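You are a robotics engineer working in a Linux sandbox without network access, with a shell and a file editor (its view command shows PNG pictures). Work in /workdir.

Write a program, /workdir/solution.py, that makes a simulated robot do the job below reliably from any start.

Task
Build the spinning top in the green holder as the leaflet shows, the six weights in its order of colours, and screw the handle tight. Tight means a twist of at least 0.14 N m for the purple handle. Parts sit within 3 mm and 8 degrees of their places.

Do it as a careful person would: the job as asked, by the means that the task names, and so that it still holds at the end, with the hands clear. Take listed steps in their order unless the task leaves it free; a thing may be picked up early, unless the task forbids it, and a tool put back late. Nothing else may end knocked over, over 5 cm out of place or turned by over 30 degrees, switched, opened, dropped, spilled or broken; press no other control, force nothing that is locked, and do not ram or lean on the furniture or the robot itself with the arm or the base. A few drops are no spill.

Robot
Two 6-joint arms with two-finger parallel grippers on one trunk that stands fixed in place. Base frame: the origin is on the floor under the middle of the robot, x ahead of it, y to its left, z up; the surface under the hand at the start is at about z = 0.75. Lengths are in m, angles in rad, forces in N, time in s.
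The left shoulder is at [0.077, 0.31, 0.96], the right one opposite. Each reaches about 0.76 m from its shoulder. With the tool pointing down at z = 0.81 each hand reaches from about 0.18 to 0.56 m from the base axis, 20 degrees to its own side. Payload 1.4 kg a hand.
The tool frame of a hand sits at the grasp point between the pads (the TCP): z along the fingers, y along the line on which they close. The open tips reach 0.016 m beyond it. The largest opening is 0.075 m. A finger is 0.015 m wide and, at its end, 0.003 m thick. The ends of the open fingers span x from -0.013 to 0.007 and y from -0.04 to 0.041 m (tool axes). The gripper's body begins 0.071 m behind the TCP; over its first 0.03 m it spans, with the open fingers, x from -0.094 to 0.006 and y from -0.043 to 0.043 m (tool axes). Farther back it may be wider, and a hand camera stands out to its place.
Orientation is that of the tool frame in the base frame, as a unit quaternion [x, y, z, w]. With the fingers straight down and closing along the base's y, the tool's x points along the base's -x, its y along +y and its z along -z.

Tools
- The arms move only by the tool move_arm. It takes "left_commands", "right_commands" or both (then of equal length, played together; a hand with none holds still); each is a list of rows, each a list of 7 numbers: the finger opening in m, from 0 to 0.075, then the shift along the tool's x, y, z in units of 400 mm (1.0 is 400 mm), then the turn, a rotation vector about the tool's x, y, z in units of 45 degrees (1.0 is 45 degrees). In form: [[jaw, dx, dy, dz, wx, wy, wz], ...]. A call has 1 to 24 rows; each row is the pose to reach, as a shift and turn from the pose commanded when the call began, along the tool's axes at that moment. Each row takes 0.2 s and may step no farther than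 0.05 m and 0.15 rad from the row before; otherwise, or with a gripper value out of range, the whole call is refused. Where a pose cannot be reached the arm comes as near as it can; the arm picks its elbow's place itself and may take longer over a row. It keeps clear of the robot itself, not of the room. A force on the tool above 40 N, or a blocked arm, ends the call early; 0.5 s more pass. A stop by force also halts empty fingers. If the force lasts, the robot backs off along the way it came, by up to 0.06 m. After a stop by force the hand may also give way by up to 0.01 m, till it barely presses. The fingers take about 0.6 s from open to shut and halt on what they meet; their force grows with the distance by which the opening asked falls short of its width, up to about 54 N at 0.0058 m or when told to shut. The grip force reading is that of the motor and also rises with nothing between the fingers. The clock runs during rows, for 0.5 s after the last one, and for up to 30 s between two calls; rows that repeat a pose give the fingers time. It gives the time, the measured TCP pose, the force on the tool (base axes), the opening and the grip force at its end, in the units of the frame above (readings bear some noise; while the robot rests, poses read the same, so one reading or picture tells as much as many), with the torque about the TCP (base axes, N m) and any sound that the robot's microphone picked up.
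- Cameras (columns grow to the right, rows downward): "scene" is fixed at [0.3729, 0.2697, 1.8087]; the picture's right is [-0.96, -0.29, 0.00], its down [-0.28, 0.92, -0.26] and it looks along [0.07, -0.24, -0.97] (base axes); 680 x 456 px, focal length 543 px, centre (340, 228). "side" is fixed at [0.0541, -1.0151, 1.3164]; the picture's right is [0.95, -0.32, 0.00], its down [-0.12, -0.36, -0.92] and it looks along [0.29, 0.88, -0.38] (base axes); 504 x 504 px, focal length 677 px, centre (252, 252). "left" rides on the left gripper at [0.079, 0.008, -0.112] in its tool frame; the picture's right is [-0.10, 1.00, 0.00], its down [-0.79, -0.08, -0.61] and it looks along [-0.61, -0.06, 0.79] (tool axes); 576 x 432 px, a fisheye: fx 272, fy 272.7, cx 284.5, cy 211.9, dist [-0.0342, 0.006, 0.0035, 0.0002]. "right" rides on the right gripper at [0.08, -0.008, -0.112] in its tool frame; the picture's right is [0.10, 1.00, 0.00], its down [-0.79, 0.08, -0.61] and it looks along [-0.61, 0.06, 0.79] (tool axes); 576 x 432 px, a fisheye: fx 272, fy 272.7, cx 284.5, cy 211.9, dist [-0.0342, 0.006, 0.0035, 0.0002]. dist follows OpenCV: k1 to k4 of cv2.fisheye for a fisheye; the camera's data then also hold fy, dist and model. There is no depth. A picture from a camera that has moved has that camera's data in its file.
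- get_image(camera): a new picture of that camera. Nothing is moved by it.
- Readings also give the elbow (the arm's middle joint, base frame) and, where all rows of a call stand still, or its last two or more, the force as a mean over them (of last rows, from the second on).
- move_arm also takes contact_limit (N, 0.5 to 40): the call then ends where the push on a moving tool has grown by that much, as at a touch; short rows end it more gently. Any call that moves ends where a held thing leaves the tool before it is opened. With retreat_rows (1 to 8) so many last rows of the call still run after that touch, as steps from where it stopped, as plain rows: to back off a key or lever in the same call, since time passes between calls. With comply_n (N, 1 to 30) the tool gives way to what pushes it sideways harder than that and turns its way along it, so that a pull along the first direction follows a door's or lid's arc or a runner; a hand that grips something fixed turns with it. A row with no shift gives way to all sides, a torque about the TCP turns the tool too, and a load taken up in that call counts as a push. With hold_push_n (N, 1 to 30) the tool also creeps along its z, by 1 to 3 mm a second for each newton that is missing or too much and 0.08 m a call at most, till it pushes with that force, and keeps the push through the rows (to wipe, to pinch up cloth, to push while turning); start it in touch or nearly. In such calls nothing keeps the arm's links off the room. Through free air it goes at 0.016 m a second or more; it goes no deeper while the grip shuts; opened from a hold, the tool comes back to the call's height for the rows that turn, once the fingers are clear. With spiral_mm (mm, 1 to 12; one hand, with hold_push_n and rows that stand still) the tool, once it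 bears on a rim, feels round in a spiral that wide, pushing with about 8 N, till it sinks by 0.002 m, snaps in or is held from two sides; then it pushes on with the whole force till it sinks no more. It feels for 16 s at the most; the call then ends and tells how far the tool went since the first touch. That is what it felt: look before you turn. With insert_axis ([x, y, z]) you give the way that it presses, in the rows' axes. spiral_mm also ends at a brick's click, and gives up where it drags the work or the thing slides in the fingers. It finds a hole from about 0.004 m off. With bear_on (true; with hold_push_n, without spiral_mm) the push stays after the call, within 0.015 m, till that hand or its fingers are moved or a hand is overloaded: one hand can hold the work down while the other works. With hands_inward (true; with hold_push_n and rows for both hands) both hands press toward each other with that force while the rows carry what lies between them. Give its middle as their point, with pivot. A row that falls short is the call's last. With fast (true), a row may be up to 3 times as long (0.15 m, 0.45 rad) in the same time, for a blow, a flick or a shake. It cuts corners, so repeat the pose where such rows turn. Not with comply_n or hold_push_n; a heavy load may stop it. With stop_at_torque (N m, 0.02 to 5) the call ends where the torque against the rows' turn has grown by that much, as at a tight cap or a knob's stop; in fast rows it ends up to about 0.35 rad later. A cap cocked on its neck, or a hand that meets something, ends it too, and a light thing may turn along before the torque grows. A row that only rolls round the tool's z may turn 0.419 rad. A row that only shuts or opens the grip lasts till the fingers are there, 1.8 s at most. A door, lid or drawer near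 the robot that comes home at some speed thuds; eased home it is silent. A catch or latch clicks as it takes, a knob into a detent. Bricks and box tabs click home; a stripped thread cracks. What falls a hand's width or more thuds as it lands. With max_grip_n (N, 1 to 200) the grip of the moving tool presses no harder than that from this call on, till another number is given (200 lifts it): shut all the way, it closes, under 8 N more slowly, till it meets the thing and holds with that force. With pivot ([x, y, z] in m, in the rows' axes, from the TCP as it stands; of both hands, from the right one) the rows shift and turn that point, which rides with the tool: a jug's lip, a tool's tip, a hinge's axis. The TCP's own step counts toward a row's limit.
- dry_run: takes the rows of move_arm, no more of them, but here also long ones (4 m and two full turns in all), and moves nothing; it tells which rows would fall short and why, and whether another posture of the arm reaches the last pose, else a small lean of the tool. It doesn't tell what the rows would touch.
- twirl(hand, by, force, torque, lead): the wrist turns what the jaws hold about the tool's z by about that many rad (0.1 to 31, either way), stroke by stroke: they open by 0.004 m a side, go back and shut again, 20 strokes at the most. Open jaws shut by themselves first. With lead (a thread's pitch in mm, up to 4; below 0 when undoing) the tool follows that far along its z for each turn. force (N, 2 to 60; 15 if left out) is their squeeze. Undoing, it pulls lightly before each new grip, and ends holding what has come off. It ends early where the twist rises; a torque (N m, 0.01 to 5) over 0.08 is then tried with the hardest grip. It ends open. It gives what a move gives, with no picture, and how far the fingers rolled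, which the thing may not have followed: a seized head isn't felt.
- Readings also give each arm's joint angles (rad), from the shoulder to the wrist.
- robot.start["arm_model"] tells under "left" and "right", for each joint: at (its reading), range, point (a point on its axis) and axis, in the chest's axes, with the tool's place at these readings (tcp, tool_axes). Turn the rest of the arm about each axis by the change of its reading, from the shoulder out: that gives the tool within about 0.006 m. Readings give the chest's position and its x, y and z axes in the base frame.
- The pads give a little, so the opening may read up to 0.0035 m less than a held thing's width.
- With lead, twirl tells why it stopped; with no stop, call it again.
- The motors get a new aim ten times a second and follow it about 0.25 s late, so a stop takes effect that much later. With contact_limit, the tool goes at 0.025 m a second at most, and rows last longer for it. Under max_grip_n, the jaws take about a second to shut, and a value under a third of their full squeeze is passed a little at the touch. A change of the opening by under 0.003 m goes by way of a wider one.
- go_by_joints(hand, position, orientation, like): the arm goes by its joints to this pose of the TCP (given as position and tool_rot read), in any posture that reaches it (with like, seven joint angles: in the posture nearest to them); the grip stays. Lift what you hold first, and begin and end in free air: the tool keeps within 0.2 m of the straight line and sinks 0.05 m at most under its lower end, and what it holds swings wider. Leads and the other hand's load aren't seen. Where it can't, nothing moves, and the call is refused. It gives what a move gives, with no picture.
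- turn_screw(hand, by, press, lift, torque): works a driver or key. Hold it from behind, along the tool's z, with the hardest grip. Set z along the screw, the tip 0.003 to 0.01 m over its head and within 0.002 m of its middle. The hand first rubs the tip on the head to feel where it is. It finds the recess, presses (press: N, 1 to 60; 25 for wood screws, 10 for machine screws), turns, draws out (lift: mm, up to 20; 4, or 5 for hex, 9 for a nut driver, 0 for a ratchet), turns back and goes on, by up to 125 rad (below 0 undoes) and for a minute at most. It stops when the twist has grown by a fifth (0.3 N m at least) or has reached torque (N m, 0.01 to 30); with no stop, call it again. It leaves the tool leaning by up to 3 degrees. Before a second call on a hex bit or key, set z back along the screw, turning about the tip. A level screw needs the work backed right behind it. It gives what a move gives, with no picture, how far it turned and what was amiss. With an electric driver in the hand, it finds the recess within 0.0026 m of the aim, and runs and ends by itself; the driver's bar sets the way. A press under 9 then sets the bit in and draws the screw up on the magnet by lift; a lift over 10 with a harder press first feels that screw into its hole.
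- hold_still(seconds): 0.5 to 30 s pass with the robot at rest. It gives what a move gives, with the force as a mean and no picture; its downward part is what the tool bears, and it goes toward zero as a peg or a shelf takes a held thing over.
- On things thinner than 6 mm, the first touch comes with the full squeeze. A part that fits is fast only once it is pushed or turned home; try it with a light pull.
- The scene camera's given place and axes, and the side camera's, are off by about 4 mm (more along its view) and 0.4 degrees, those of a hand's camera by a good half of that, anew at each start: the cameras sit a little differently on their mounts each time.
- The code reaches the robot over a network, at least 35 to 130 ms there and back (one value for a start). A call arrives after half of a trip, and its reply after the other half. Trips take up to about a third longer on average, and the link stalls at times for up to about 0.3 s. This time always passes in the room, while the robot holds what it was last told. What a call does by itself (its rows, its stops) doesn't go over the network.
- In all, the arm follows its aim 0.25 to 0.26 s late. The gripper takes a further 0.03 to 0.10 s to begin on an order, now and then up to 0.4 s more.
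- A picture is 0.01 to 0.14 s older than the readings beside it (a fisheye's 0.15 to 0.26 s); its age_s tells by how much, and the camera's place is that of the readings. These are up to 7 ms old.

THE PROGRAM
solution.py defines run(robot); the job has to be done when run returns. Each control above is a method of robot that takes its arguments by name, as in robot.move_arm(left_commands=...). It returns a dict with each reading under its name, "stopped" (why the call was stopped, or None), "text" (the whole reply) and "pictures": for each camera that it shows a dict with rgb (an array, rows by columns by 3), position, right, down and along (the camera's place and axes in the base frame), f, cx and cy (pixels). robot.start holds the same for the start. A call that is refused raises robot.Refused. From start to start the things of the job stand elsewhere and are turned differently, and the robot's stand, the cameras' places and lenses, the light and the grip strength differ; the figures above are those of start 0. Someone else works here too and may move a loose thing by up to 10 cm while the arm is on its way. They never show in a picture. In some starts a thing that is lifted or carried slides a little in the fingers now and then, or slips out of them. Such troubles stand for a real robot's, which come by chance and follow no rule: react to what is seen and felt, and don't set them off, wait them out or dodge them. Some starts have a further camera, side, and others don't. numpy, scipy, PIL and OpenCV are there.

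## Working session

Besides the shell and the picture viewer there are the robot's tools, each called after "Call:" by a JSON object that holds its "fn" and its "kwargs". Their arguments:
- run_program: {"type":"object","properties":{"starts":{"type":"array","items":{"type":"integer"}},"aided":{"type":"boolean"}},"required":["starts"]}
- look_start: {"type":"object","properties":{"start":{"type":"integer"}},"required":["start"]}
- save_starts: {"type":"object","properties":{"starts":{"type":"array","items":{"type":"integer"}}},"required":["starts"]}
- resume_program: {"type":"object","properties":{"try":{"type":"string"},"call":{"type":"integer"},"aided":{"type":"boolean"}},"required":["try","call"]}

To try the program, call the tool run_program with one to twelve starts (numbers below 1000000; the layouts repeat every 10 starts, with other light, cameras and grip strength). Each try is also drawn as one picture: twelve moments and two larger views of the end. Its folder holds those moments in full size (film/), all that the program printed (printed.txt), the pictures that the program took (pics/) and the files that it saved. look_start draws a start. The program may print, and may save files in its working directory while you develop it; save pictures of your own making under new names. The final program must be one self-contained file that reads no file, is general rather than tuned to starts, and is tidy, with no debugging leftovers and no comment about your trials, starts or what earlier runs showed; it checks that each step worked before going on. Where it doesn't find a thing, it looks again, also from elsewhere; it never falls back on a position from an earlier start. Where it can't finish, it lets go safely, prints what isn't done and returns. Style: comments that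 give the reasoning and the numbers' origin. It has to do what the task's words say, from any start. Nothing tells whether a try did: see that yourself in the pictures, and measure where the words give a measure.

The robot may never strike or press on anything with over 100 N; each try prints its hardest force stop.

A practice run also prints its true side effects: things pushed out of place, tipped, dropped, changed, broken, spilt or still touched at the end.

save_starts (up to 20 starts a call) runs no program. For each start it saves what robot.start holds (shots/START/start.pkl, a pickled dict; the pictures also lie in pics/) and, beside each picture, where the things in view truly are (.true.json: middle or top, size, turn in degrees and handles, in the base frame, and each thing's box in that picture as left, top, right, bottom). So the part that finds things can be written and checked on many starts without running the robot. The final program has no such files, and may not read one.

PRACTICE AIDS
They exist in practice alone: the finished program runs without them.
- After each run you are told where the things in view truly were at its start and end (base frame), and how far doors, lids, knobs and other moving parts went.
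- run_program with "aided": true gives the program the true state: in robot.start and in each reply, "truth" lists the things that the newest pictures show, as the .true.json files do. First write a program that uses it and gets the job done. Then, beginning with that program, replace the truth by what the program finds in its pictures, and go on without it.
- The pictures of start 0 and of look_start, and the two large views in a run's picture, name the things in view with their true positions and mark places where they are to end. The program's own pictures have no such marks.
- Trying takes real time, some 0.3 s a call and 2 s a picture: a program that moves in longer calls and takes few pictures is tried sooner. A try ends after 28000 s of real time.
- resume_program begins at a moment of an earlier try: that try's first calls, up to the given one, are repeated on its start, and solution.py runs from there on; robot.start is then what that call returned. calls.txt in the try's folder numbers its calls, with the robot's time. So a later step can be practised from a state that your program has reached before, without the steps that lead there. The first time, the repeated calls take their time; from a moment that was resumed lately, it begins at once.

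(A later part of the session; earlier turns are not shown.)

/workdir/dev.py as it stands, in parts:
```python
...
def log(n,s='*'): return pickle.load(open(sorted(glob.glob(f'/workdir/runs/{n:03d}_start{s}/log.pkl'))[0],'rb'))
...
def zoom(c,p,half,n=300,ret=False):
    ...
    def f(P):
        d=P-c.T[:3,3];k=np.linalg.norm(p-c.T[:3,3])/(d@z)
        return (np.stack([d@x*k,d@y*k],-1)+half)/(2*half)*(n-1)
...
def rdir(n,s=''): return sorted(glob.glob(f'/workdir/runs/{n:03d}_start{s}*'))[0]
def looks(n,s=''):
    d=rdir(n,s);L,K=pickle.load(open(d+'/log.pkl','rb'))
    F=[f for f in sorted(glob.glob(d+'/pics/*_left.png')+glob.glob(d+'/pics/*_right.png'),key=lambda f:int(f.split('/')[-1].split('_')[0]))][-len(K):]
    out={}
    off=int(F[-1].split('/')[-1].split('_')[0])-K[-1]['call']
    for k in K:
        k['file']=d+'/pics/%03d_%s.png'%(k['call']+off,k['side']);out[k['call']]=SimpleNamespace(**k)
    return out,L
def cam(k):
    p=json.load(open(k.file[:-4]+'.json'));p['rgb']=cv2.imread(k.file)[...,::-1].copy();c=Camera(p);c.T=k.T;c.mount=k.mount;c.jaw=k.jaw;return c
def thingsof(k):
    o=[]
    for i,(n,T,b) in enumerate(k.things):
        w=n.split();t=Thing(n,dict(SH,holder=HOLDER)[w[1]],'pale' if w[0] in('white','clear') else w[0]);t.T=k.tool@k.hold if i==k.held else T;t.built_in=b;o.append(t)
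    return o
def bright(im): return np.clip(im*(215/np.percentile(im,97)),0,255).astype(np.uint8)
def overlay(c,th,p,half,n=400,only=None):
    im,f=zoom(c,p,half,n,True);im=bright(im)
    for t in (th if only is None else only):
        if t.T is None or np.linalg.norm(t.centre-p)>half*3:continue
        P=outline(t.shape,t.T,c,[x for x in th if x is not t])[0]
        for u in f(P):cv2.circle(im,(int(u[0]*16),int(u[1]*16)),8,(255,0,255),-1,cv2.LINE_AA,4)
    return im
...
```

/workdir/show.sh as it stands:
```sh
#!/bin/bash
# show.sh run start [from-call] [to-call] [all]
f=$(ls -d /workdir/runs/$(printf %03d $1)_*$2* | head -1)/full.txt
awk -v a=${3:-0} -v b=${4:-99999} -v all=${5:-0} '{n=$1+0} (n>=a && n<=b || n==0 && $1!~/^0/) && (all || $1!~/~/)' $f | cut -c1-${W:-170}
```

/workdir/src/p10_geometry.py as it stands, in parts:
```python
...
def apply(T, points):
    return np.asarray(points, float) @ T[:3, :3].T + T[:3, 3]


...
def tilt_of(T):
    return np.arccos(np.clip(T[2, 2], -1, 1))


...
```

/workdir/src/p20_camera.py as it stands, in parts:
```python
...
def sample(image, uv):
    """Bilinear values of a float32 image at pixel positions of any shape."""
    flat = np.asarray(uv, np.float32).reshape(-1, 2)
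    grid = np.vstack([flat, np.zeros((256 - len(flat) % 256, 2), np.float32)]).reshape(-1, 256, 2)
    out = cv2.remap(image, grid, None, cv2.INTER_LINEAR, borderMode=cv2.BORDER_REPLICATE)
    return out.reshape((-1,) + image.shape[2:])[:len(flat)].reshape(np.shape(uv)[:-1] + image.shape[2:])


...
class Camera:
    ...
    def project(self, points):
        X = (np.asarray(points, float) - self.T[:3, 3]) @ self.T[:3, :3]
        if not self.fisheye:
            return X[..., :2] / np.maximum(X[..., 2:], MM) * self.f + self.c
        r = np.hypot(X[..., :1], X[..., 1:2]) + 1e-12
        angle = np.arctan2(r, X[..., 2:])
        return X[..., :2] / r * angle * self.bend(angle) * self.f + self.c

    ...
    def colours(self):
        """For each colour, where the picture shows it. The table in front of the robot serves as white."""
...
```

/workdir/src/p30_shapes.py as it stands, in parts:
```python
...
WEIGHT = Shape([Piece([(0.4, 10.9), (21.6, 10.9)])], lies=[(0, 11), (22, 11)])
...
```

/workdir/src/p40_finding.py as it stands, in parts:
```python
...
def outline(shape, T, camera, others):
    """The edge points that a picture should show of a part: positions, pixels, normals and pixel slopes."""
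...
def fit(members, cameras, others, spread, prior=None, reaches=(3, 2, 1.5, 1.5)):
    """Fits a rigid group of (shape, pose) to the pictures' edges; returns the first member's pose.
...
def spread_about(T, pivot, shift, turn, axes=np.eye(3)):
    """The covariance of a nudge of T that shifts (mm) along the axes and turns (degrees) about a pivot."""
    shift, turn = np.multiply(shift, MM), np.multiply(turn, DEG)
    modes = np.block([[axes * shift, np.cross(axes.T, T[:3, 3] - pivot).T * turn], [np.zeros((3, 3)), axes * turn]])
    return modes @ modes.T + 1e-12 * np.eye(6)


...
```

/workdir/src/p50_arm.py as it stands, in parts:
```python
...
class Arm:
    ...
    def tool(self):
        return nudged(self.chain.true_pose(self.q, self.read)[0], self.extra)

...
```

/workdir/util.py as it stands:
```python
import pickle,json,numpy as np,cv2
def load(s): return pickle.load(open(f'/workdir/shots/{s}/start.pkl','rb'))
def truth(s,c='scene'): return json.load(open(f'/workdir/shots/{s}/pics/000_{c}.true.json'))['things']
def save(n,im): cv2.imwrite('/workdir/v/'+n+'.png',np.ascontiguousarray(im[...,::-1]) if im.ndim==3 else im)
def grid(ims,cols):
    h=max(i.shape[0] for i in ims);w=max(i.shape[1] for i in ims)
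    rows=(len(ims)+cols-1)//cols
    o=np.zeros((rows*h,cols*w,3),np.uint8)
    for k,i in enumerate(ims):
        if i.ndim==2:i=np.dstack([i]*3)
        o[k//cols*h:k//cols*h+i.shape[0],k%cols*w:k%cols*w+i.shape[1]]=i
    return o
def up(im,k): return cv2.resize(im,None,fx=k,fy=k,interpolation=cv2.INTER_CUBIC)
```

```bash
cd /workdir && for s in 27 28 29; do echo == $s; W=170 ./show.sh 19 start$s; done
```

```text
== 27
42 found green rotor 0.49 err(0.1 -0.6 0.5)z766 t0.0/0
42 leaflet 6 {('blue', 'yellow', 'red', 'blue', 'yellow', 'red')}
55    route 0.18 0.18 [0.04, 0.12] lack 0.3
71  plan white ring left cost 31.3 lean 10 twist 71
157   in hand 0.47 [1.6 -0.5 0.7 -0.1 4.7 0.1] err(-3.2 -0.1 0.1)z883 t5.2/1 19
162   in hand 0.24 [-0.0 1.5 -0.1 -0.0 -0.0 0.0] err(-1.7 1.0 0.3)z877 t0.6/5 19
162   BLOCKED blue weight [0.3 2.1 8.8] tilt 1.7 [2.8 -1.6 8.2]
165   in hand 0.37 [-0.0 -1.7 -0.0 0.0 -0.0 0.0] err(-3.3 -0.6 0.9)z879 t0.4/4 20
170   in hand 0.39 [-0.0 0.5 -0.0 0.0 -0.0 0.0] err(-3.3 0.2 0.8)z877 t0.4/4 20
170   BLOCKED blue weight [2.5 -0.7 9.2] tilt 0.8 [0.5 -0.8 10.1]
178   in hand 0.31 [0.1 0.8 0.2 -0.0 -0.0 0.0] err(-3.2 0.4 0.3)z877 t0.1/4 21
178   BLOCKED blue weight [-0.3 2.2 8.9] tilt 1.5 [-2.3 1.0 5.6]
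187   in hand 0.36 [-0.0 -0.2 0.0 0.0 -0.0 0.0] err(-3.9 -0.9 0.8)z877 t0.5/4 21
187   BLOCKED blue weight [0.7 0.2 10.0] tilt 2.1 [-3.0 2.3 7.3]
190   in hand 0.39 [0.0 0.2 0.1 0.0 -0.0 0.0] err(-3.4 -0.5 0.4)z878 t1.2/3 20
195   in hand 0.37 [-0.1 0.2 -0.1 -0.0 -0.0 0.0] err(-3.3 -0.2 -0.0)z878 t0.6/4 19
195   BLOCKED blue weight [5.4 -0.5 9.3] tilt 0.8 [0.6 -0.9 8.8]
198   in hand 0.41 [0.0 -0.0 0.0 -0.0 -0.0 0.1] err(-3.9 -0.4 0.4)z880 t1.2/3 19
206   in hand 0.19 [0.1 -0.3 0.2 0.0 -0.0 -0.0] err(-3.9 0.1 0.4)z870 t1.8/3 19
235   in hand 0.42 [4.4 -0.2 9.9 0.0 -0.0 -0.0] err(-2.2 -0.4 -11.0)z871 t0.9/1 19
264   in hand 0.46 [4.9 -2.9 11.4 0.0 0.0 0.1] err(0.5 -1.4 -13.8)z871 t1.3/1 17
292   in hand 0.50 [-5.1 0.3 11.5 0.3 -28.7 0.3] err(-0.7 2.3 -9.8)z872 t28.7/1 15
292   BLOCKED blue weight [1.6 8.4 -5.8] tilt 29.0 [-3.6 -2.5 -0.7]
295   in hand 0.51 [1.8 -0.3 4.0 -0.0 0.0 -0.0] err(-0.7 1.8 -13.7)z881 t28.6/1 14
296   ! move_arm ["right hand out of reach, approached as far as the arm can: row 5 (row 5: the arm can't take that pose from this posture; short by 0.006 m and 0.122 rad
296 TROUBLE the arm fell short of a pose
298   ! move_arm ['stopped in row 3 (right hand): the force on the tool passed its limit at 40 N (the readings are from after the stop); the commanded pose is now the mea
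298 TROUBLE stopped in row 3 (right hand): the force on the tool passed its limit at 40 N (the readings are from after the stop); the commanded pose is now the measured o
300   ! move_arm ['stopped in row 2 (right hand): the force on the tool passed its limit at 40 N (the readings are from after the stop); the commanded pose is now the mea
300 TROUBLE stopped in row 2 (right hand): the force on the tool passed its limit at 40 N (the readings are from after the stop); the commanded pose is now the measured o
305   in hand 0.69 [-12.9 -0.5 7.0 0.6 -20.5 0.5] err(2.5 1.8 -22.6)z803 t20.0/29 24
306   ! move_arm ['right hand out of reach, approached as far as the arm can: row 6 (row 6: joint 4 at its end (1 is at the shoulder); short by 0.003 m and 0.052 rad)']
306 TROUBLE the arm fell short of a pose
308   ! move_arm ['right hand out of reach, approached as far as the arm can: row 3 (row 3: joint 4 at its end (1 is at the shoulder); short by 0.012 m and 0.0 rad)']
308 TROUBLE the arm fell short of a pose
308 [-1:])
  File "solution.py", line 968, in drive
    raise Trouble(stopped)
sol.Trouble: the arm fell short of a pose

308 calls 308 t 412.6 cpu 57 tight False
== 28
42 leaflet 8 {('blue', 'yellow', 'red', 'blue', 'yellow', 'red')}
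42 ASIDE blue weight [503.9 21.5] [435.0 -100.0]
56   in hand 0.58 [-2.2 2.3 -0.4 0.2 -4.5 0.1] err(-2.8 2.8 0.4)z789 t4.5/0 22
182   in hand 0.39 [0.4 1.5 1.0 0.1 0.0 -0.0] err(-1.3 3.8 1.1)z880 t0.7/1 12
189   in hand 0.23 [1.5 0.3 -9.6 -0.1 17.7 0.1] err(-3.5 4.2 9.0)z870 t18.7/1 11
189   BLOCKED blue weight [-6.4 0.1 10.5] tilt 17.5 [-2.8 1.0 -0.7]
192   in hand 0.39 [0.6 -0.4 7.6 0.3 -13.7 -0.4] err(-3.6 4.6 2.2)z878 t4.9/1 18
200   in hand 0.35 [-0.0 -0.7 -0.1 0.0 0.0 0.0] err(-3.9 3.7 1.7)z878 t0.3/4 12
200   BLOCKED blue weight [2.9 0.4 11.7] tilt 1.8 [-0.3 0.2 11.2]
203   in hand 0.40 [-0.0 0.7 -0.0 0.1 -0.0 -0.0] err(-3.2 4.2 2.4)z879 t0.9/3 13
209   in hand 0.23 [0.0 -0.8 0.1 -0.0 0.0 -0.0] err(-3.9 4.1 1.8)z870 t1.6/3 12
287   in hand 0.48 [-1.5 -0.0 -3.4 0.0 -0.0 -0.0] err(-2.0 0.3 3.0)z789 t0.2/0 23
297   BLOCKED blue weight [0.3 0.8 9.9] tilt 1.4 [2.3 1.7 8.6]
304   BLOCKED blue weight [1.5 1.9 11.4] tilt 1.4 [1.0 1.3 10.6]
307   in hand 0.61 [1.0 -0.0 0.7 0.2 4.8 -0.0] err(-3.4 -0.1 1.6)z879 t5.2/0 21
345   in hand 0.41 [0.0 1.6 -8.1 0.3 12.0 -0.8] err(-2.5 4.4 7.8)z870 t12.3/0 16
345   BLOCKED yellow weight [-4.9 0.5 9.1] tilt 12.2 [0.6 0.2 1.4]
348   in hand 0.50 [1.1 -1.6 6.6 0.2 -10.0 0.0] err(-3.2 2.5 1.8)z877 t2.7/0 16
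353   BLOCKED yellow weight [5.1 2.2 10.9] tilt 1.9 [-2.0 2.1 11.9]
361   in hand 0.40 [1.5 1.4 -8.8 0.2 19.3 -0.8] err(-4.0 5.1 7.8)z870 t19.4/2 15
361   BLOCKED yellow weight [-7.9 -2.5 9.5] tilt 18.9 [1.7 0.0 2.3]
364   in hand 0.49 [-0.3 -1.5 7.5 -0.1 -18.1 0.2] err(-4.2 3.1 2.0)z877 t1.9/2 18
369   BLOCKED yellow weight [0.9 0.4 11.4] tilt 1.8 [-3.9 3.4 15.2]
376   BLOCKED yellow weight [5.0 1.6 11.8] tilt 1.1 [-4.3 2.5 16.8]
384   in hand 0.32 [-1.9 3.0 -6.8 -0.2 7.4 0.2] err(-3.0 5.8 8.7)z870 t7.4/3 14
384   BLOCKED yellow weight [-6.5 -0.1 10.2] tilt 7.2 [0.2 0.4 6.1]
387   in hand 0.48 [2.2 -3.3 6.5 0.1 -6.9 -0.0] err(-4.7 3.0 2.0)z878 t1.0/3 15
393   BLOCKED yellow weight [0.3 1.2 11.7] tilt 1.3 [-5.6 2.2 14.9]
403    look left 14 [0.8 0.9 2.3] [-0.1 -0.4 -0.0] [-6.6 3.5 17.5]
403   BLOCKED yellow weight [2.1 -0.3 11.7] tilt 1.4 [-6.6 3.5 17.5]
404 TROUBLE the yellow weight does not go in
416   BLOCKED yellow weight [0.4 -0.4 11.5] tilt 1.2 [-5.0 3.7 16.1]
423    look left 14 [0.7 0.7 2.3] [-0.1 -0.2 0.1] [-6.0 2.6 16.0]
423   BLOCKED yellow weight [2.0 1.0 11.6] tilt 1.3 [-6.0 2.6 16.0]
431   BLOCKED yellow weight [1.6 0.6 11.4] tilt 1.7 [-4.8 3.3 15.6]
438   BLOCKED yellow weight [-1.3 -0.4 11.1] tilt 1.5 [-4.1 2.2 16.5]
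449    look left 13 [0.7 0.9 2.2] [-0.1 -0.3 0.0] [-4.5 2.9 16.3]
449   BLOCKED yellow weight [15.2 3.7 12.0] tilt 3.4 [-4.5 2.9 16.3]
457   in hand 0.37 [-2.1 -0.1 -6.7 -0.2 6.0 0.1] err(-3.9 2.8 8.6)z870 t6.2/3 15
457   BLOCKED yellow weight [-4.3 -2.6 10.0] tilt 5.7 [-2.4 1.1 2.2]
460   in hand 0.50 [2.4 -0.1 6.4 0.1 -5.6 0.1] err(-3.7 3.2 2.1)z878 t1.0/3 17
465   BLOCKED yellow weight [0.8 1.4 11.3] tilt 1.6 [-4.1 1.4 14.4]
472   BLOCKED yellow weight [1.4 -0.8 11.6] tilt 1.1 [-3.9 2.3 15.2]
473 TROUBLE the yellow weight does not go in
488   BLOCKED yellow weight [1.5 0.8 11.3] tilt 1.5 [-5.8 3.1 16.1]
495   BLOCKED yellow weight [2.3 1.1 11.2] tilt 1.5 [-6.4 3.8 15.1]
503   BLOCKED yellow weight [1.0 -0.1 11.2] tilt 2.0 [-4.0 2.7 15.9]
514   BLOCKED yellow weight [-1.3 -1.5 10.9] tilt 0.9 [-4.3 3.2 16.4]
525   BLOCKED yellow weight [7.5 2.4 11.5] tilt 1.5 [-5.6 4.1 13.5]
534   in hand 0.31 [-4.3 3.1 -6.3 0.1 0.0 -0.0] err(-2.0 5.7 9.8)z870 t0.3/3 14
534   BLOCKED yellow weight [-4.9 1.1 10.6] tilt 0.3 [0.3 0.8 1.5]
537   in hand 0.53 [4.2 -3.3 6.4 0.0 0.0 0.1] err(-3.8 2.7 1.9)z877 t0.4/3 17
542   BLOCKED yellow weight [-0.2 0.7 10.2] tilt 1.6 [-3.3 2.3 13.6]
549   BLOCKED yellow weight [1.9 -0.8 11.2] tilt 1.4 [-4.5 3.7 14.0]
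550 TROUBLE the yellow weight does not go in
561   BLOCKED yellow weight [1.7 0.7 11.1] tilt 1.3 [-5.1 2.4 15.9]
568   BLOCKED yellow weight [1.9 3.1 11.1] tilt 1.5 [-3.8 2.2 13.3]
579   in hand 0.34 [0.1 0.4 0.1 -0.0 0.0 0.0] err(-2.7 3.2 1.7)z870 t1.1/3 15
610   in hand 0.33 [-0.0 -0.0 -0.0 0.1 0.0 0.1] err(-1.0 2.9 1.9)z878 t2.5/3 8
610   BLOCKED red weight [6.6 -1.1 10.4] tilt 2.3 [0.9 1.6 6.8]
619   in hand 0.38 [-0.0 -0.1 -0.0 0.0 0.0 0.0] err(-1.8 3.4 1.7)z878 t2.1/2 8
619   BLOCKED red weight [7.8 0.7 10.3] tilt 2.3 [-0.6 1.5 6.0]
627   in hand 0.19 [0.1 1.2 0.1 -0.0 0.0 0.0] err(-0.6 3.2 1.4)z870 t0.5/1 10
631 NOT SEATED red weight 0.30 [4.2 1.2 3.3 24.0 -0.8 -0.2] err(3.7 -2.1 2.2)z870 t23.4/0
631 TROUBLE the red weight is not seen in its place
636   on table 0.04 [-0.3 -0.0] 4
636 TROUBLE the red weight is not where it was
644 SEATED red weight 0.41 [-0.1 -0.5 -0.0 0.1 -0.2 -0.0] err(-0.1 1.0 -0.9)z870 t0.2/0
760 *options)
  File "solution.py", line 1821, in call
    assert DEV.calls < LIMIT, 'call limit'
           ^^^^^^^^^^^^^^^^^
AssertionError: call limit

760 calls 760 t 975.7 cpu 132 tight False
== 29
42 leaflet 9 {('blue', 'yellow', 'red', 'blue', 'yellow', 'red')}
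83   on table 0.40 [0.5 -0.4] 7
188   in hand 0.32 [-3.8 -0.9 4.5 0.7 -17.9 0.3] err(-0.3 -0.4 -1.2)z883 t17.3/0 12
189   ! move_arm ["left hand out of reach, approached as far as the arm can: row 5 (row 5: the arm can't take that pose from this posture; short by 0.003 m and 0.087 rad)
189 TROUBLE the arm fell short of a pose
191   ! move_arm ['stopped in row 1 (left hand): the force on the tool passed its limit at 40 N (the readings are from after the stop); the commanded pose is now the meas
191 TROUBLE stopped in row 1 (left hand): the force on the tool passed its limit at 40 N (the readings are from after the stop); the commanded pose is now the measured on
194   ! move_arm ['stopped in row 13 (left hand): the force on the tool passed its limit at 40 N (the readings are from after the stop); the commanded pose is now the mea
194 TROUBLE stopped in row 13 (left hand): the force on the tool passed its limit at 40 N (the readings are from after the stop); the commanded pose is now the measured o
199   in hand 0.63 [-10.0 0.5 15.1 -0.7 -32.2 -0.6] err(1.5 -7.0 -18.0)z790 t31.5/18 17
200   ! move_arm ["left hand out of reach, approached as far as the arm can: row 3 (row 3: the arm can't take that pose from this posture; short by 0.004 m and 0.122 rad)
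200 TROUBLE the arm fell short of a pose
202   ! move_arm ['stopped in row 1 (left hand): the force on the tool passed its limit at 40 N (the readings are from after the stop); the commanded pose is now the meas
202 TROUBLE stopped in row 1 (left hand): the force on the tool passed its limit at 40 N (the readings are from after the stop); the commanded pose is now the measured on
202  row 1 (left hand): the force on the tool passed its limit at 40 N (the readings are from after the stop); the commanded pose is now the measured one

202 calls 202 t 280.9 cpu 39 tight False
```

View /workdir/start0/pics/000_scene.png

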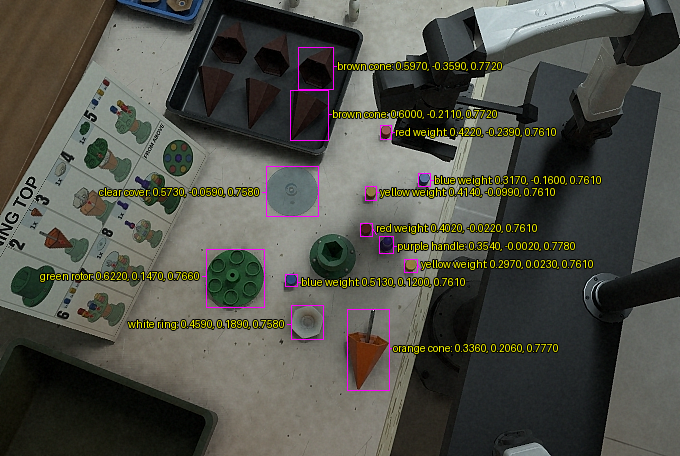

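```bash
cd /workdir && W=150 ./show.sh 19 start26 140 180 1; cat > d1.py <<'E'
from dev import *
K,L=looks(19,26)
ims=[]
for c in [c for c in K if 144<=c<=184][:12]:
    k=K[c];th=thingsof(k);cm=cam(k)
    im=overlay(cm,th,apply(k.tool,[0,0,0.015]),0.035,300)
    cv2.putText(im,str(c),(5,20),0,0.6,(255,255,255),2);ims.append(im)
save('a',grid(ims,4))
print(K[154].truth[0])
E
python d1.py
```

```text
141~   look left 6 [0.8 0.6 0.4] [-0.1 0.0 0.1] [-1.0 0.7 0.8]
141~  on table 0.68 [-0.7 2.3] 6
144~   look left 10 [-0.5 -0.8 0.2] [0.0 0.1 -0.1] [-0.4 -1.2 1.3]
144~  on table 0.66 [-0.1 -0.3] 10
147~   look left 7 [-0.2 -0.7 -0.0] [-0.0 0.1 -0.1] [-0.5 0.0 1.4]
147~  on table 0.62 [-1.6 1.5] 7
147~   settle [-1.4 1.8 -1.1] [0.1 -0.0 0.2]
148~   settle [-0.5 1.2 2.2] [-0.1 -0.2 0.2]
149~   settle [1.0 -1.1 1.8] [-0.3 -0.4 0.1]
150~   settle [-0.3 0.6 -1.2] [-0.0 -0.1 0.1]
154~   look left 11 [-0.4 -0.7 -0.2] [-0.1 0.0 -0.0] [-2.3 1.3 -0.6]
154   in hand 0.52 [-1.3 0.0 -2.9 0.1 -0.0 -0.0] err(0.3 5.3 2.1)z790 t0.2/0 11
154~   route 0 0.03 [0.04, 0] lack 0.0
157~   look left 14 [-0.1 0.7 -0.1] [-0.1 0.1 0.1] [2.1 -1.6 0.1]
157~  in hand 0.50 [-0.0 -0.2 0.0 0.0 -0.0 -0.0] err(-1.1 3.9 3.1)z900 t1.2/1 14
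157~  top [-0.1 -0.2 0.3 -0.0 -0.2 0.1] err(1.0 4.2 -0.4)z834 t0.8/0
157~  top [-0.0 0.0 0.1 0.1 0.0 0.0] err(1.5 3.5 0.2)z866 t0.5/0
160~   look left 14 [0.1 1.2 0.1] [-0.1 0.2 0.1] [1.5 -0.1 0.8]
160   in hand 0.37 [0.7 -0.1 1.7 0.0 -0.0 -0.0] err(-1.3 4.5 0.6)z881 t0.4/0 14
160~  top [0.1 0.1 0.5 0.0 -0.1 -0.0] err(1.0 4.3 0.1)z834 t0.7/0
160~  top [-0.0 0.0 0.1 -0.0 0.0 0.0] err(1.5 3.6 0.7)z866 t0.5/0
160~   settle [-1.2 0.3 -0.8] [0.0 0.3 -0.2]
161~   settle [-0.6 -0.1 0.7] [0.0 0.2 -0.2]
162~   lower lag 5.4 [2.4 -1.7 9.6]
164~   look left 14 [0.1 0.7 1.5] [-0.1 -0.1 0.2] [2.6 -0.3 9.7]
164   in hand 0.42 [-0.6 0.4 -1.4 0.0 0.0 -0.0] err(-1.3 5.1 2.7)z877 t0.8/1 14
164~  top [0.2 -0.1 -0.0 -0.2 0.5 -0.1] err(0.9 4.4 0.1)z834 t1.1/1
164~  top [0.5 0.1 0.1 -0.1 -0.0 -0.1] err(1.0 3.9 -0.2)z867 t0.8/4
164   BLOCKED blue weight [0.7 -0.3 10.7] tilt 1.5 [2.6 -0.3 9.7]
167~   look left 14 [-0.1 0.6 0.3] [-0.0 0.1 0.0] [-2.9 1.6 -0.5]
167   in hand 0.47 [-1.0 -0.3 2.2 0.1 -4.5 -0.0] err(-0.1 4.0 0.7)z880 t4.8/1 14
167~  top [-2.2 0.1 -0.1 0.2 0.8 -1.0] err(1.7 4.2 -0.1)z834 t1.9/0
167~  top [-0.7 -0.1 0.1 0.1 -0.1 0.3] err(1.5 4.4 0.8)z866 t1.5/0
167~   settle [-1.0 -0.8 -0.5] [0.2 6.2 -1.1]
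168~   settle [0.4 0.5 -0.7] [0.3 0.1 -0.0]
169~   lower lag 6.6 [2.8 -2.1 13.6]
171~   look left 16 [-0.2 -0.8 1.7] [-0.0 -0.1 -0.1] [0.9 -1.4 13.1]
171   in hand 0.47 [2.7 0.3 -2.1 0.1 10.1 -0.1] err(-1.8 5.2 1.6)z878 t11.0/5 16
171~  top [0.7 0.1 -0.0 -0.1 0.0 0.3] err(0.4 4.5 -0.1)z834 t1.9/1
171~  top [0.6 0.1 0.1 0.0 -0.4 0.2] err(0.8 3.9 -0.2)z867 t1.1/4
171   BLOCKED blue weight [-0.9 -0.6 11.0] tilt 9.9 [0.9 -1.4 13.1]
174~   look left 15 [-0.3 0.0 0.1] [-0.0 0.2 -0.1] [-4.7 1.6 0.0]
174~  in hand 0.45 [-0.0 -0.1 -0.0 0.0 -0.0 0.0] err(-1.4 4.2 1.6)z880 t11.5/6 15
174~  top [-2.2 -0.2 0.1 -0.0 0.6 -0.6] err(1.1 4.3 0.0)z834 t2.5/0
174~  top [-0.5 -0.2 -0.1 -0.0 -0.8 0.8] err(1.1 4.5 0.8)z866 t0.9/0
174~   settle [-2.5 0.6 -1.3] [-0.3 -10.6 0.5]
175~   settle [1.1 0.2 1.0] [0.0 -0.7 0.4]
176~   settle [0.7 -0.2 1.1] [-0.2 -0.3 0.1]
177~   lower lag 1.0 [5.7 -3.4 2.3]
178~   lower lag 0.9 [-2.5 1.8 -0.5]
180~   look left 13 [-0.1 0.3 0.1] [-0.0 0.0 0.1] [-2.5 2.3 -0.6]
180   in hand 0.39 [-0.0 0.0 -0.0 0.0 -0.0 -0.0] err(-1.4 4.7 1.0)z871 t0.5/5 13
180~  top [1.9 0.4 -0.4 0.2 -0.4 -0.1] err(1.4 4.4 -0.4)z834 t2.1/1
180~  top [0.3 0.1 0.1 0.1 0.4 0.1] err(0.6 3.6 1.4)z865 t1.0/1
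180~  in at [-2.7 1.5 3.3] [-2.5 2.3 -0.6]Traceback (most recent call last):
  File "/workdir/d1.py", line 5, in <module>
    k=K[c];th=thingsof(k);cm=cam(k)
                             ~~~^^^
  File "/workdir/dev.py", line 46, in cam
    p=json.load(open(k.file[:-4]+'.json'));p['rgb']=cv2.imread(k.file)[...,::-1].copy();c=Camera(p);c.T=k.T;c.mount=k.mount;c.jaw=k.jaw;return c
                ~~~~^^^^^^^^^^^^^^^^^^^^^
FileNotFoundError: [Errno 2] No such file or directory: '/workdir/runs/019_start26/pics/201_left.json'
```

View /workdir/v/a.png

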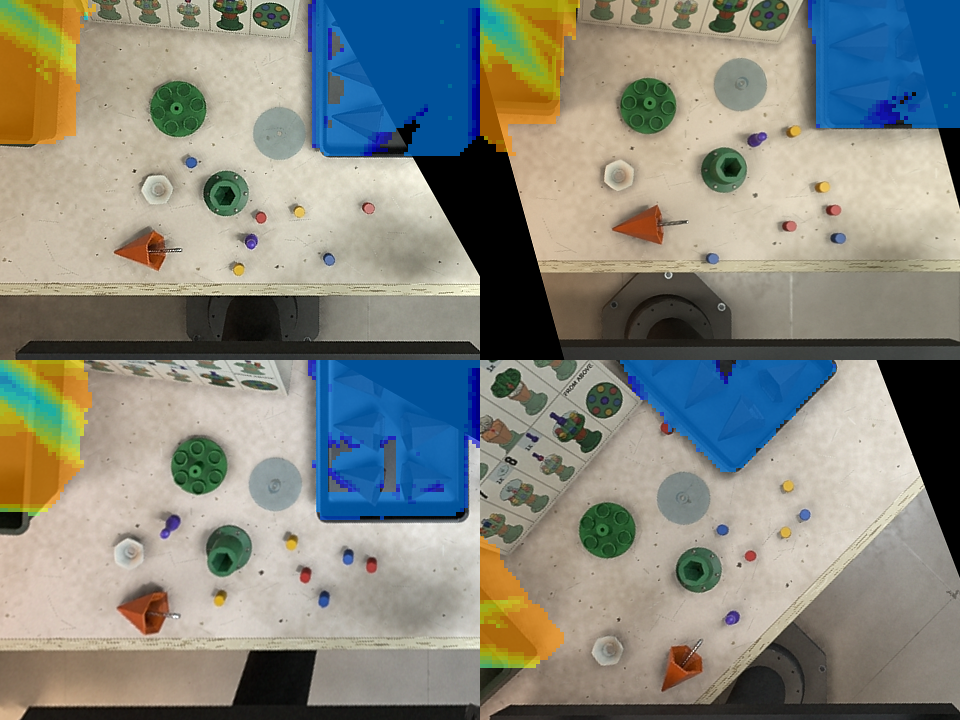

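```bash
cd /workdir && ls runs/019_start26/pics/*.png | xargs -n1 basename | sort -n | tr '\n' ' ' | sed 's/_left.png/L/g;s/_right.png/R/g' | cut -c1-1500; echo; python - <<'E'
import pickle
L,K=pickle.load(open('/workdir/runs/019_start26/log.pkl','rb'))
print([k['call'] for k in K])
print([ (c,r['text'][:200]) for c,n,k,r in L if n=='get_image'][20])
E
head -20 runs/019_start26/calls.txt | cut -c1-150; du -sh runs; df -h . | tail -1
```

```text
000L 000R 000_scene.png 000_side.png 005L 007L 010L 014L 017L 021L 025L 030R 034R 038R 041R 045R 049R 052_scene.png 056L 059L 063L 069L 073L 076L 083L 088L 090L 094L 097L 101L 106L 110L 113L 122L 127L 130L 134L 137L 142L 146L 149L 158L 162L 166L 169L 172L 180L 183L 186L 191L 194L 198L 202L 208L 213L 217R 220R 224R 228R 231R 234R 239R 243R 246R 249R 253R 259R 262R 265R 271R 275R 278R 281R 285R 290R 293R 296R 303R 306R 311R 314R 321R 325R 329L 333L 336L 340L 343L 346L 351L 355L 365L 372L 378L 382L 387L 391L 394L 400L 404L 407L 413L 417L 421R 424R 427R 429R 434R 437R 440R 446R 450R 456L 459L 462L 466L 469L 472L 479L 483L 487L 490L 493L 497L 500L 503L 511L 514L 518L 521L 529L 533L 538R 541R 544R 548R 551R 554R 564R 570R 575L 578L 586L 594L 606L 614L 622L 635L 644L 655L 665L 675L 684L 693L 703L 711L 720L 730L 

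[6, 9, 12, 15, 18, 21, 25, 28, 31, 34, 37, 40, 45, 48, 51, 56, 59, 62, 68, 74, 77, 80, 83, 88, 91, 94, 102, 106, 109, 112, 115, 120, 123, 126, 134, 138, 141, 144, 147, 154, 157, 160, 164, 167, 171, 174, 180, 184, 188, 191, 194, 198, 201, 204, 208, 212, 215, 218, 221, 227, 230, 233, 238, 242, 245, 248, 251, 256, 259, 262, 268, 271, 276, 279, 285, 289, 293, 296, 299, 303, 306, 309, 314, 317, 327, 333, 339, 343, 348, 351, 354, 360, 364, 367, 372, 376, 380, 383, 388, 392, 395, 398, 404, 408, 413, 416, 419, 423, 426, 429, 435, 439, 443, 446, 449, 453, 456, 459, 466, 469, 473, 476, 484, 488, 492, 495, 498, 502, 505, 508, 517, 523, 528, 531, 538, 546, 557, 565, 573, 585, 594, 604, 614, 623, 632, 641, 650, 658, 667, 676]
(68, 'taken')
1 2.3 s move_arm
2 4.4 s move_arm
3 5.5 s hold_still
4 5.5 s get_image
5 6.6 s hold_still
6 6.7 s get_image
7 8.9 s move_arm
8 9.9 s hold_still
9 10.0 s get_image
10 12.9 s move_arm
11 14.0 s hold_still
12 14.1 s get_image
13 16.7 s move_arm
14 17.8 s hold_still
15 17.9 s get_image
16 21.1 s move_arm
17 22.2 s hold_still
18 22.2 s get_image
19 26.7 s move_arm
20 27.8 s hold_still
1.5G	runs
/dev/vda        252G  3.3G   78G   4% /
```

```bash
cd /workdir && ls -la --time-style=full-iso runs/019_start26 | head -40; cat runs/019_start26/printed.txt | tail -3; tail -2 runs/019_start26/calls.txt; for s in 20 21 22 23 24 25 27 28 29; do echo $s $(tail -1 runs/019_start$s/calls.txt) / $(tail -1 runs/019_start$s/full.txt); done; ls runs | tail -30 | tr '\n' ' '
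```

```text
total 36564
drwxr-xr-x  4 agent agent    4096 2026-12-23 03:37:13.371575703 +0000 .
drwxr-xr-x 35 agent agent    4096 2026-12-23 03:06:11.243507644 +0000 ..
-rw-r--r--  1 agent agent   15017 1970-01-01 00:00:00.000000000 +0000 calls.txt
-rw-r--r--  1 agent agent 2440805 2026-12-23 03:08:52.871513551 +0000 cp106.pkl
-rw-r--r--  1 agent agent 2591019 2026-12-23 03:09:46.563515514 +0000 cp138.pkl
-rw-r--r--  1 agent agent 2624038 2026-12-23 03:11:06.939518451 +0000 cp184.pkl
-rw-r--r--  1 agent agent 2569891 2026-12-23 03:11:52.187520105 +0000 cp212.pkl
-rw-r--r--  1 agent agent 2716587 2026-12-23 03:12:34.099521637 +0000 cp242.pkl
-rw-r--r--  1 agent agent 2808429 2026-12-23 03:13:53.563524541 +0000 cp289.pkl
-rw-r--r--  1 agent agent 2969775 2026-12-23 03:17:00.219531364 +0000 cp376.pkl
-rw-r--r--  1 agent agent 2899915 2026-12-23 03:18:22.311534364 +0000 cp408.pkl
-rw-r--r--  1 agent agent 2502678 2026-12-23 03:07:13.818376245 +0000 cp42.pkl
-rw-r--r--  1 agent agent 3114806 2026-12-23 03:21:52.251542037 +0000 cp488.pkl
-rw-r--r--  1 agent agent 3181277 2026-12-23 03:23:35.027545793 +0000 cp523.pkl
-rw-r--r--  1 agent agent 2444229 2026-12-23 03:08:09.923585471 +0000 cp74.pkl
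drwxr-xr-x  2 agent agent    4096 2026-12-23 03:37:13.307575701 +0000 film
-rw-r--r--  1 agent agent 1392228 1970-01-01 00:00:00.000000000 +0000 film.png
-rw-r--r--  1 agent agent   39504 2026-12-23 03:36:35.195574308 +0000 full.txt
-rw-r--r--  1 agent agent 2971295 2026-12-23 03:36:35.195574308 +0000 log.pkl
drwxr-xr-x  2 agent agent   12288 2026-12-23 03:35:14.390499975 +0000 pics
-rw-r--r--  1 agent agent      36 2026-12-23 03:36:35.195574308 +0000 printed.txt
-rw-r--r--  1 agent agent   96980 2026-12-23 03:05:24.702963919 +0000 solution.py
calls 699 t 999.3 cpu 99 tight True
698 995.1 s move_arm
699 999.3 s move_arm
20 282 411.4 s get_image / 282 calls 282 t 411.3 cpu 54 tight False
21 152 221.5 s move_arm / 152 calls 152 t 221.5 cpu 32 tight False
22 675 853.2 s get_image / 675 calls 675 t 853.1 cpu 109 tight False
23 459 653.5 s get_image / 459 calls 459 t 653.4 cpu 86 tight False
24 681 1010.4 s get_image / 681 calls 681 t 1010.3 cpu 127 tight False
25 242 391.0 s move_arm / 242 calls 242 t 391.0 cpu 113 tight False
27 308 412.6 s move_arm / 308 calls 308 t 412.6 cpu 57 tight False
28 760 975.7 s hold_still / 760 calls 760 t 975.7 cpu 132 tight False
29 202 280.9 s move_arm / 202 calls 202 t 280.9 cpu 39 tight False
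004_start3 004_start7 004_start9 006_start0 007_start7 008_start7 009_start7 010_start7 011_start7 012_start1 012_start7 013_start1 014_start1 015_start7 016_start7 017_start7 018_start10 018_start12 018_start17 018_start18 019_start20 019_start21 019_start22 019_start23 019_start24 019_start25 019_start26 019_start27 019_start28 019_start29 
```

```bash
cd /workdir && python - <<'E'
s=open('dev.py').read()
a=s.index("def looks(");b=s.index("def cam(k)")
s=s[:a]+'''def looks(n,s=''):
    d=rdir(n,s);L,K=pickle.load(open(d+'/log.pkl','rb'))
    G=[c for c,nm,k,r in L if nm=='get_image']
    F=dict(zip(G,sorted(glob.glob(d+'/pics/*.png'),key=lambda f:int(f.split('/')[-1].split('_')[0]))[-len(G):]))
    return {k['call']:SimpleNamespace(file=F[k['call']],**k) for k in K},L
'''+s[b:]
open('dev.py','w').write(s)
E
python d1.py
```

```text
{'name': 'orange cone', 'centre': [0.46, 0.106, 0.834], 'size': [0.082, 0.071, 0.156], 'yaw': 75.0, 'tilt': 0, 'foot_top_z': [0.756, 0.912]}
```

View /workdir/v/a.png

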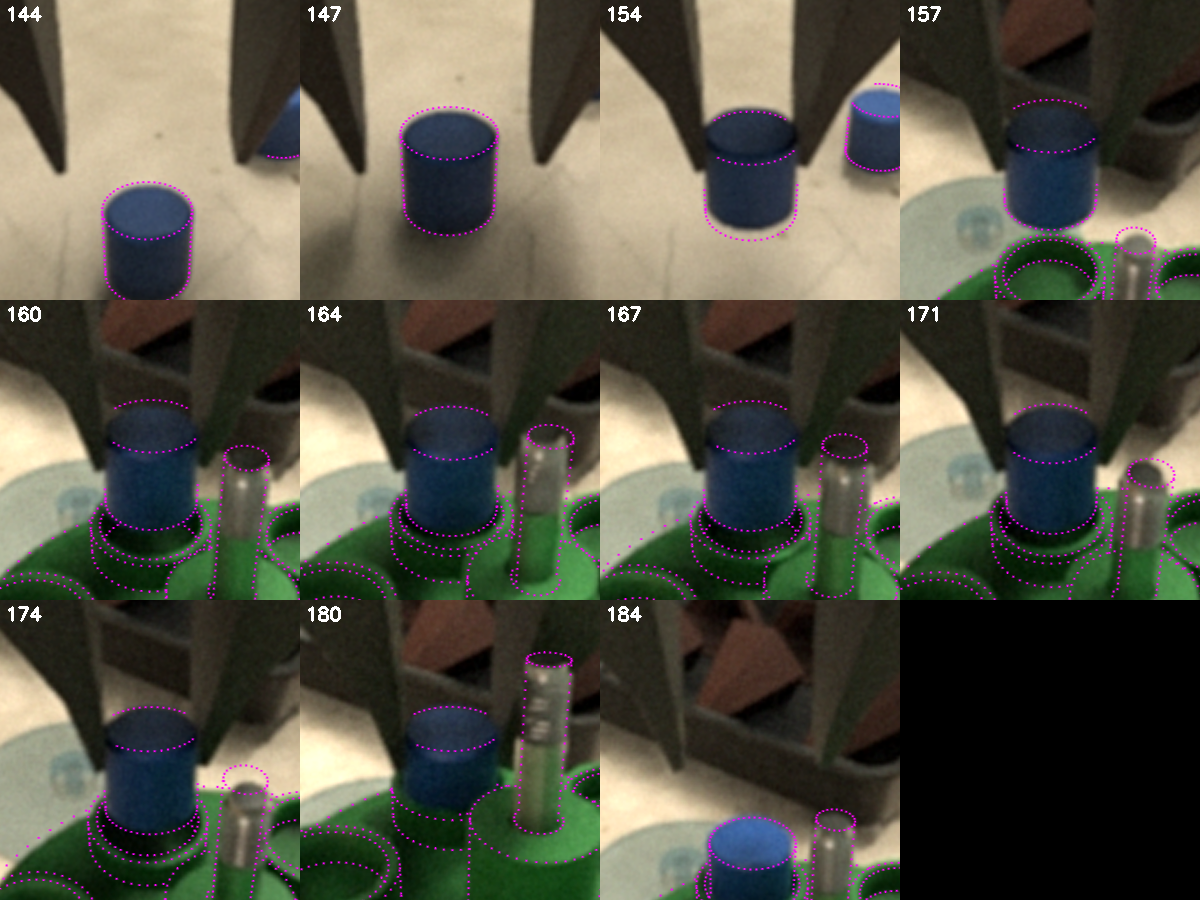

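```bash
cd /workdir && cat > d1.py <<'E'
from dev import *
def mkc(g):
    def f(c):
        rgb=c.rgb.astype(np.float32)/255
        return cv2.GaussianBlur(rgb**g,(0,0),0.7)
    return f
rows=[]
for s in range(20,30):
    K,L=looks(19,s);res={}
    for c,k in K.items():
        if k.held is not None or c<45: continue
        th=thingsof(k)
        for t in th:
            if t.shape is WEIGHT and t.T is not None and not t.built_in and tilt_of(t.T)<.1 and 0.03<np.linalg.norm(t.centre-k.tool[:3,3])<0.05:
                cm=cam(k);P,uv,n,sl=outline(WEIGHT,t.T,cm,[x for x in th if x is not t])
                ctr=cm.project(t.centre);out=np.sign(((uv-ctr)*n).sum(1));n=n*out[:,None]
                sil=(sample(cm.colours[t.colour],uv+5*n)<.5)
                side=sil&(np.abs(n[:,0])>.9);vert=sil&(np.abs(n[:,1])>.7)
                r=[]
                for g in (1,1.6,2.2,2.8):
                    im=mkc(g)(cm);st=np.arange(-5,5.01,.25)
                    pr=sample(im,uv[:,None]+st[:,None]*n[:,None]);rise=np.linalg.norm(pr[:,4:]-pr[:,:-4],axis=2)
                    m=st[2:-2][rise.argmax(1)]
                    r+=[(np.median(m[side&(n[:,0]>0)])+np.median(m[side&(n[:,0]<0)]))/2,(np.median(m[vert&(n[:,1]>0)])+np.median(m[vert&(n[:,1]<0)]))/2]
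                w=np.median((rise[side]>rise[side].max(1,keepdims=True)/2).sum(1))*.25
                res.setdefault((k.side,t.colour),[]).append(r+[w])
    for key,v in res.items(): print(s,key[0][0],key[1][0],np.round(np.mean(v,0),2))
E
python d1.py
```

```text
20 l b [-0.12 -0.12  0.06 -0.19  0.06 -0.09  0.19 -0.03  3.25]
20 r y [ 0.   -0.91  0.19 -0.69  0.25 -0.53  0.31 -0.5   3.12]
20 r r [-0.75 -0.88 -0.62 -0.75 -0.12 -0.75  0.   -0.62  3.25]
22 l b [ 0.06 -0.16  0.12 -0.06  0.12  0.    0.12 -0.03  2.69]
22 r y [-0.19 -0.08 -0.08 -0.18 -0.09 -0.18 -0.18 -0.09  3.12]
22 r r [-0.62 -0.88 -0.5  -0.62 -0.38 -0.5   0.25 -0.25  3.25]
22 r b [-0.62 -1.   -0.62 -0.81 -0.5  -0.62 -0.5  -0.5   3.  ]
22 l r [ 0.09  0.16  0.09  0.    0.    0.03  0.   -0.06  2.88]
23 r b [-0.31 -0.41 -0.19 -0.28 -0.19 -0.06  0.25 -0.03  2.69]
23 r y [  nan -0.31   nan -0.12   nan -0.06   nan  0.    2.88]
23 r r [-0.38 -0.81 -0.12 -0.62 -0.12 -0.62  0.   -0.56  2.75]
23 l b [1.   0.71 1.29 1.19 1.48 1.29 1.62 1.52 3.17]
24 l b [ nan 0.06  nan 0.06  nan 0.5   nan 0.44 2.56]
24 r y [ 0.58  0.03  0.62 -0.23  0.53 -0.33  0.47 -0.42  2.75]
24 r r [-0.33 -0.29 -0.17 -0.54 -0.15 -0.52 -0.27 -0.52  3.  ]
24 r b [ 0.34  0.22  0.28 -0.19  0.38 -0.19  0.28 -0.12  3.  ]
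25 l b [-0.19 -0.75  0.   -0.75  0.12 -0.62  0.38 -0.5   2.75]
25 l y [0.12  nan 0.16  nan 0.19  nan 0.19  nan 3.12]
26 l b [-0.12 -0.75  0.   -0.5   0.   -0.25  0.38 -0.12  3.  ]
26 r y [-0.19 -0.34 -0.19 -0.25 -0.12 -0.19 -0.06  0.    2.94]
26 r r [-0.06  0.14  0.17  0.09  0.53 -0.06  0.55  0.02  2.69]
26 r b [ 0.06  0.62 -0.06  0.5   0.    0.5   0.03  0.34  3.25]
26 l y [0.28  nan 0.25  nan 0.28  nan 0.31  nan 3.19]
27 l b [  nan -0.38   nan -1.     nan  0.12   nan  0.09  3.19]
27 r y [-0.06 -0.19 -0.25 -0.22 -0.25 -0.31 -0.5  -0.31  3.75]
27 r r [ 0.06  0.    0.06 -0.25  0.   -0.38 -0.28 -0.41  3.88]
27 r b [-0.5  -1.19 -0.12 -0.88  0.12 -0.75  0.25 -0.5   3.25]
28 l b [  nan -0.62   nan -0.5    nan -0.44   nan -0.42  2.25]
28 r y [ 0.06  0.44  0.    0.38 -0.12  0.06 -0.12  0.06  3.12]
28 r r [-0.12  0.97 -0.16  0.12 -0.22  0.19 -0.22  0.06  3.25]
28 r b [ 0.06 -0.53  0.   -0.28  0.19 -0.12  0.31 -0.09  3.  ]
28 l y [ 0.25 -1.06  0.38 -1.03  0.81 -0.41  0.81  0.    2.75]
28 l r [-0.56 -0.5  -0.44 -0.5  -0.44 -0.62 -0.5  -0.5   2.75]
29 r b [-0.38 -0.88 -0.19 -0.62  0.   -0.62  0.31 -0.5   2.75]
29 l y [-0.19 -0.81  0.   -0.62  0.12 -0.5   0.38  1.69  3.25]
numpy/_core/fromnumeric.py:3860: RuntimeWarning: Mean of empty slice.
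  return _methods._mean(a, axis=axis, dtype=dtype,
numpy/_core/_methods.py:144: RuntimeWarning: invalid value encountered in scalar divide
  ret = ret.dtype.type(ret / rcount)
```

```bash
cd /workdir && cat > d1.py <<'E'
from dev import *
ims=[]
for s in (22,24,26,28):
    K,L=looks(19,s);prev=None;n=0
    for c,k in K.items():
        if k.held is not None and prev.held is None and n<3:
            th=thingsof(k);t=th[k.held]
            if t.shape is WEIGHT:
                cm=cam(k);n+=1
                t.T=fit([(WEIGHT,t.T)],[cm],[],spread_about(t.T,t.centre,[.1,.1,3],0.01),reaches=(8,8,8))
                im,f=zoom(cm,t.centre,0.02,300,True)
                lin=(im/255.)**2.2
                im=bright(im)
                P=outline(t.shape,t.T,cm,[])[0]
                for u in f(P):cv2.circle(im,(int(u[0]*16),int(u[1]*16)),10,(255,0,255),-1,cv2.LINE_AA,4)
                cv2.putText(im,f'{s} {c}',(5,20),0,0.6,(255,255,255),2);ims.append(im)
        prev=k
save('a',grid(ims,4))
E
python d1.py
```

```text
(no output)
```

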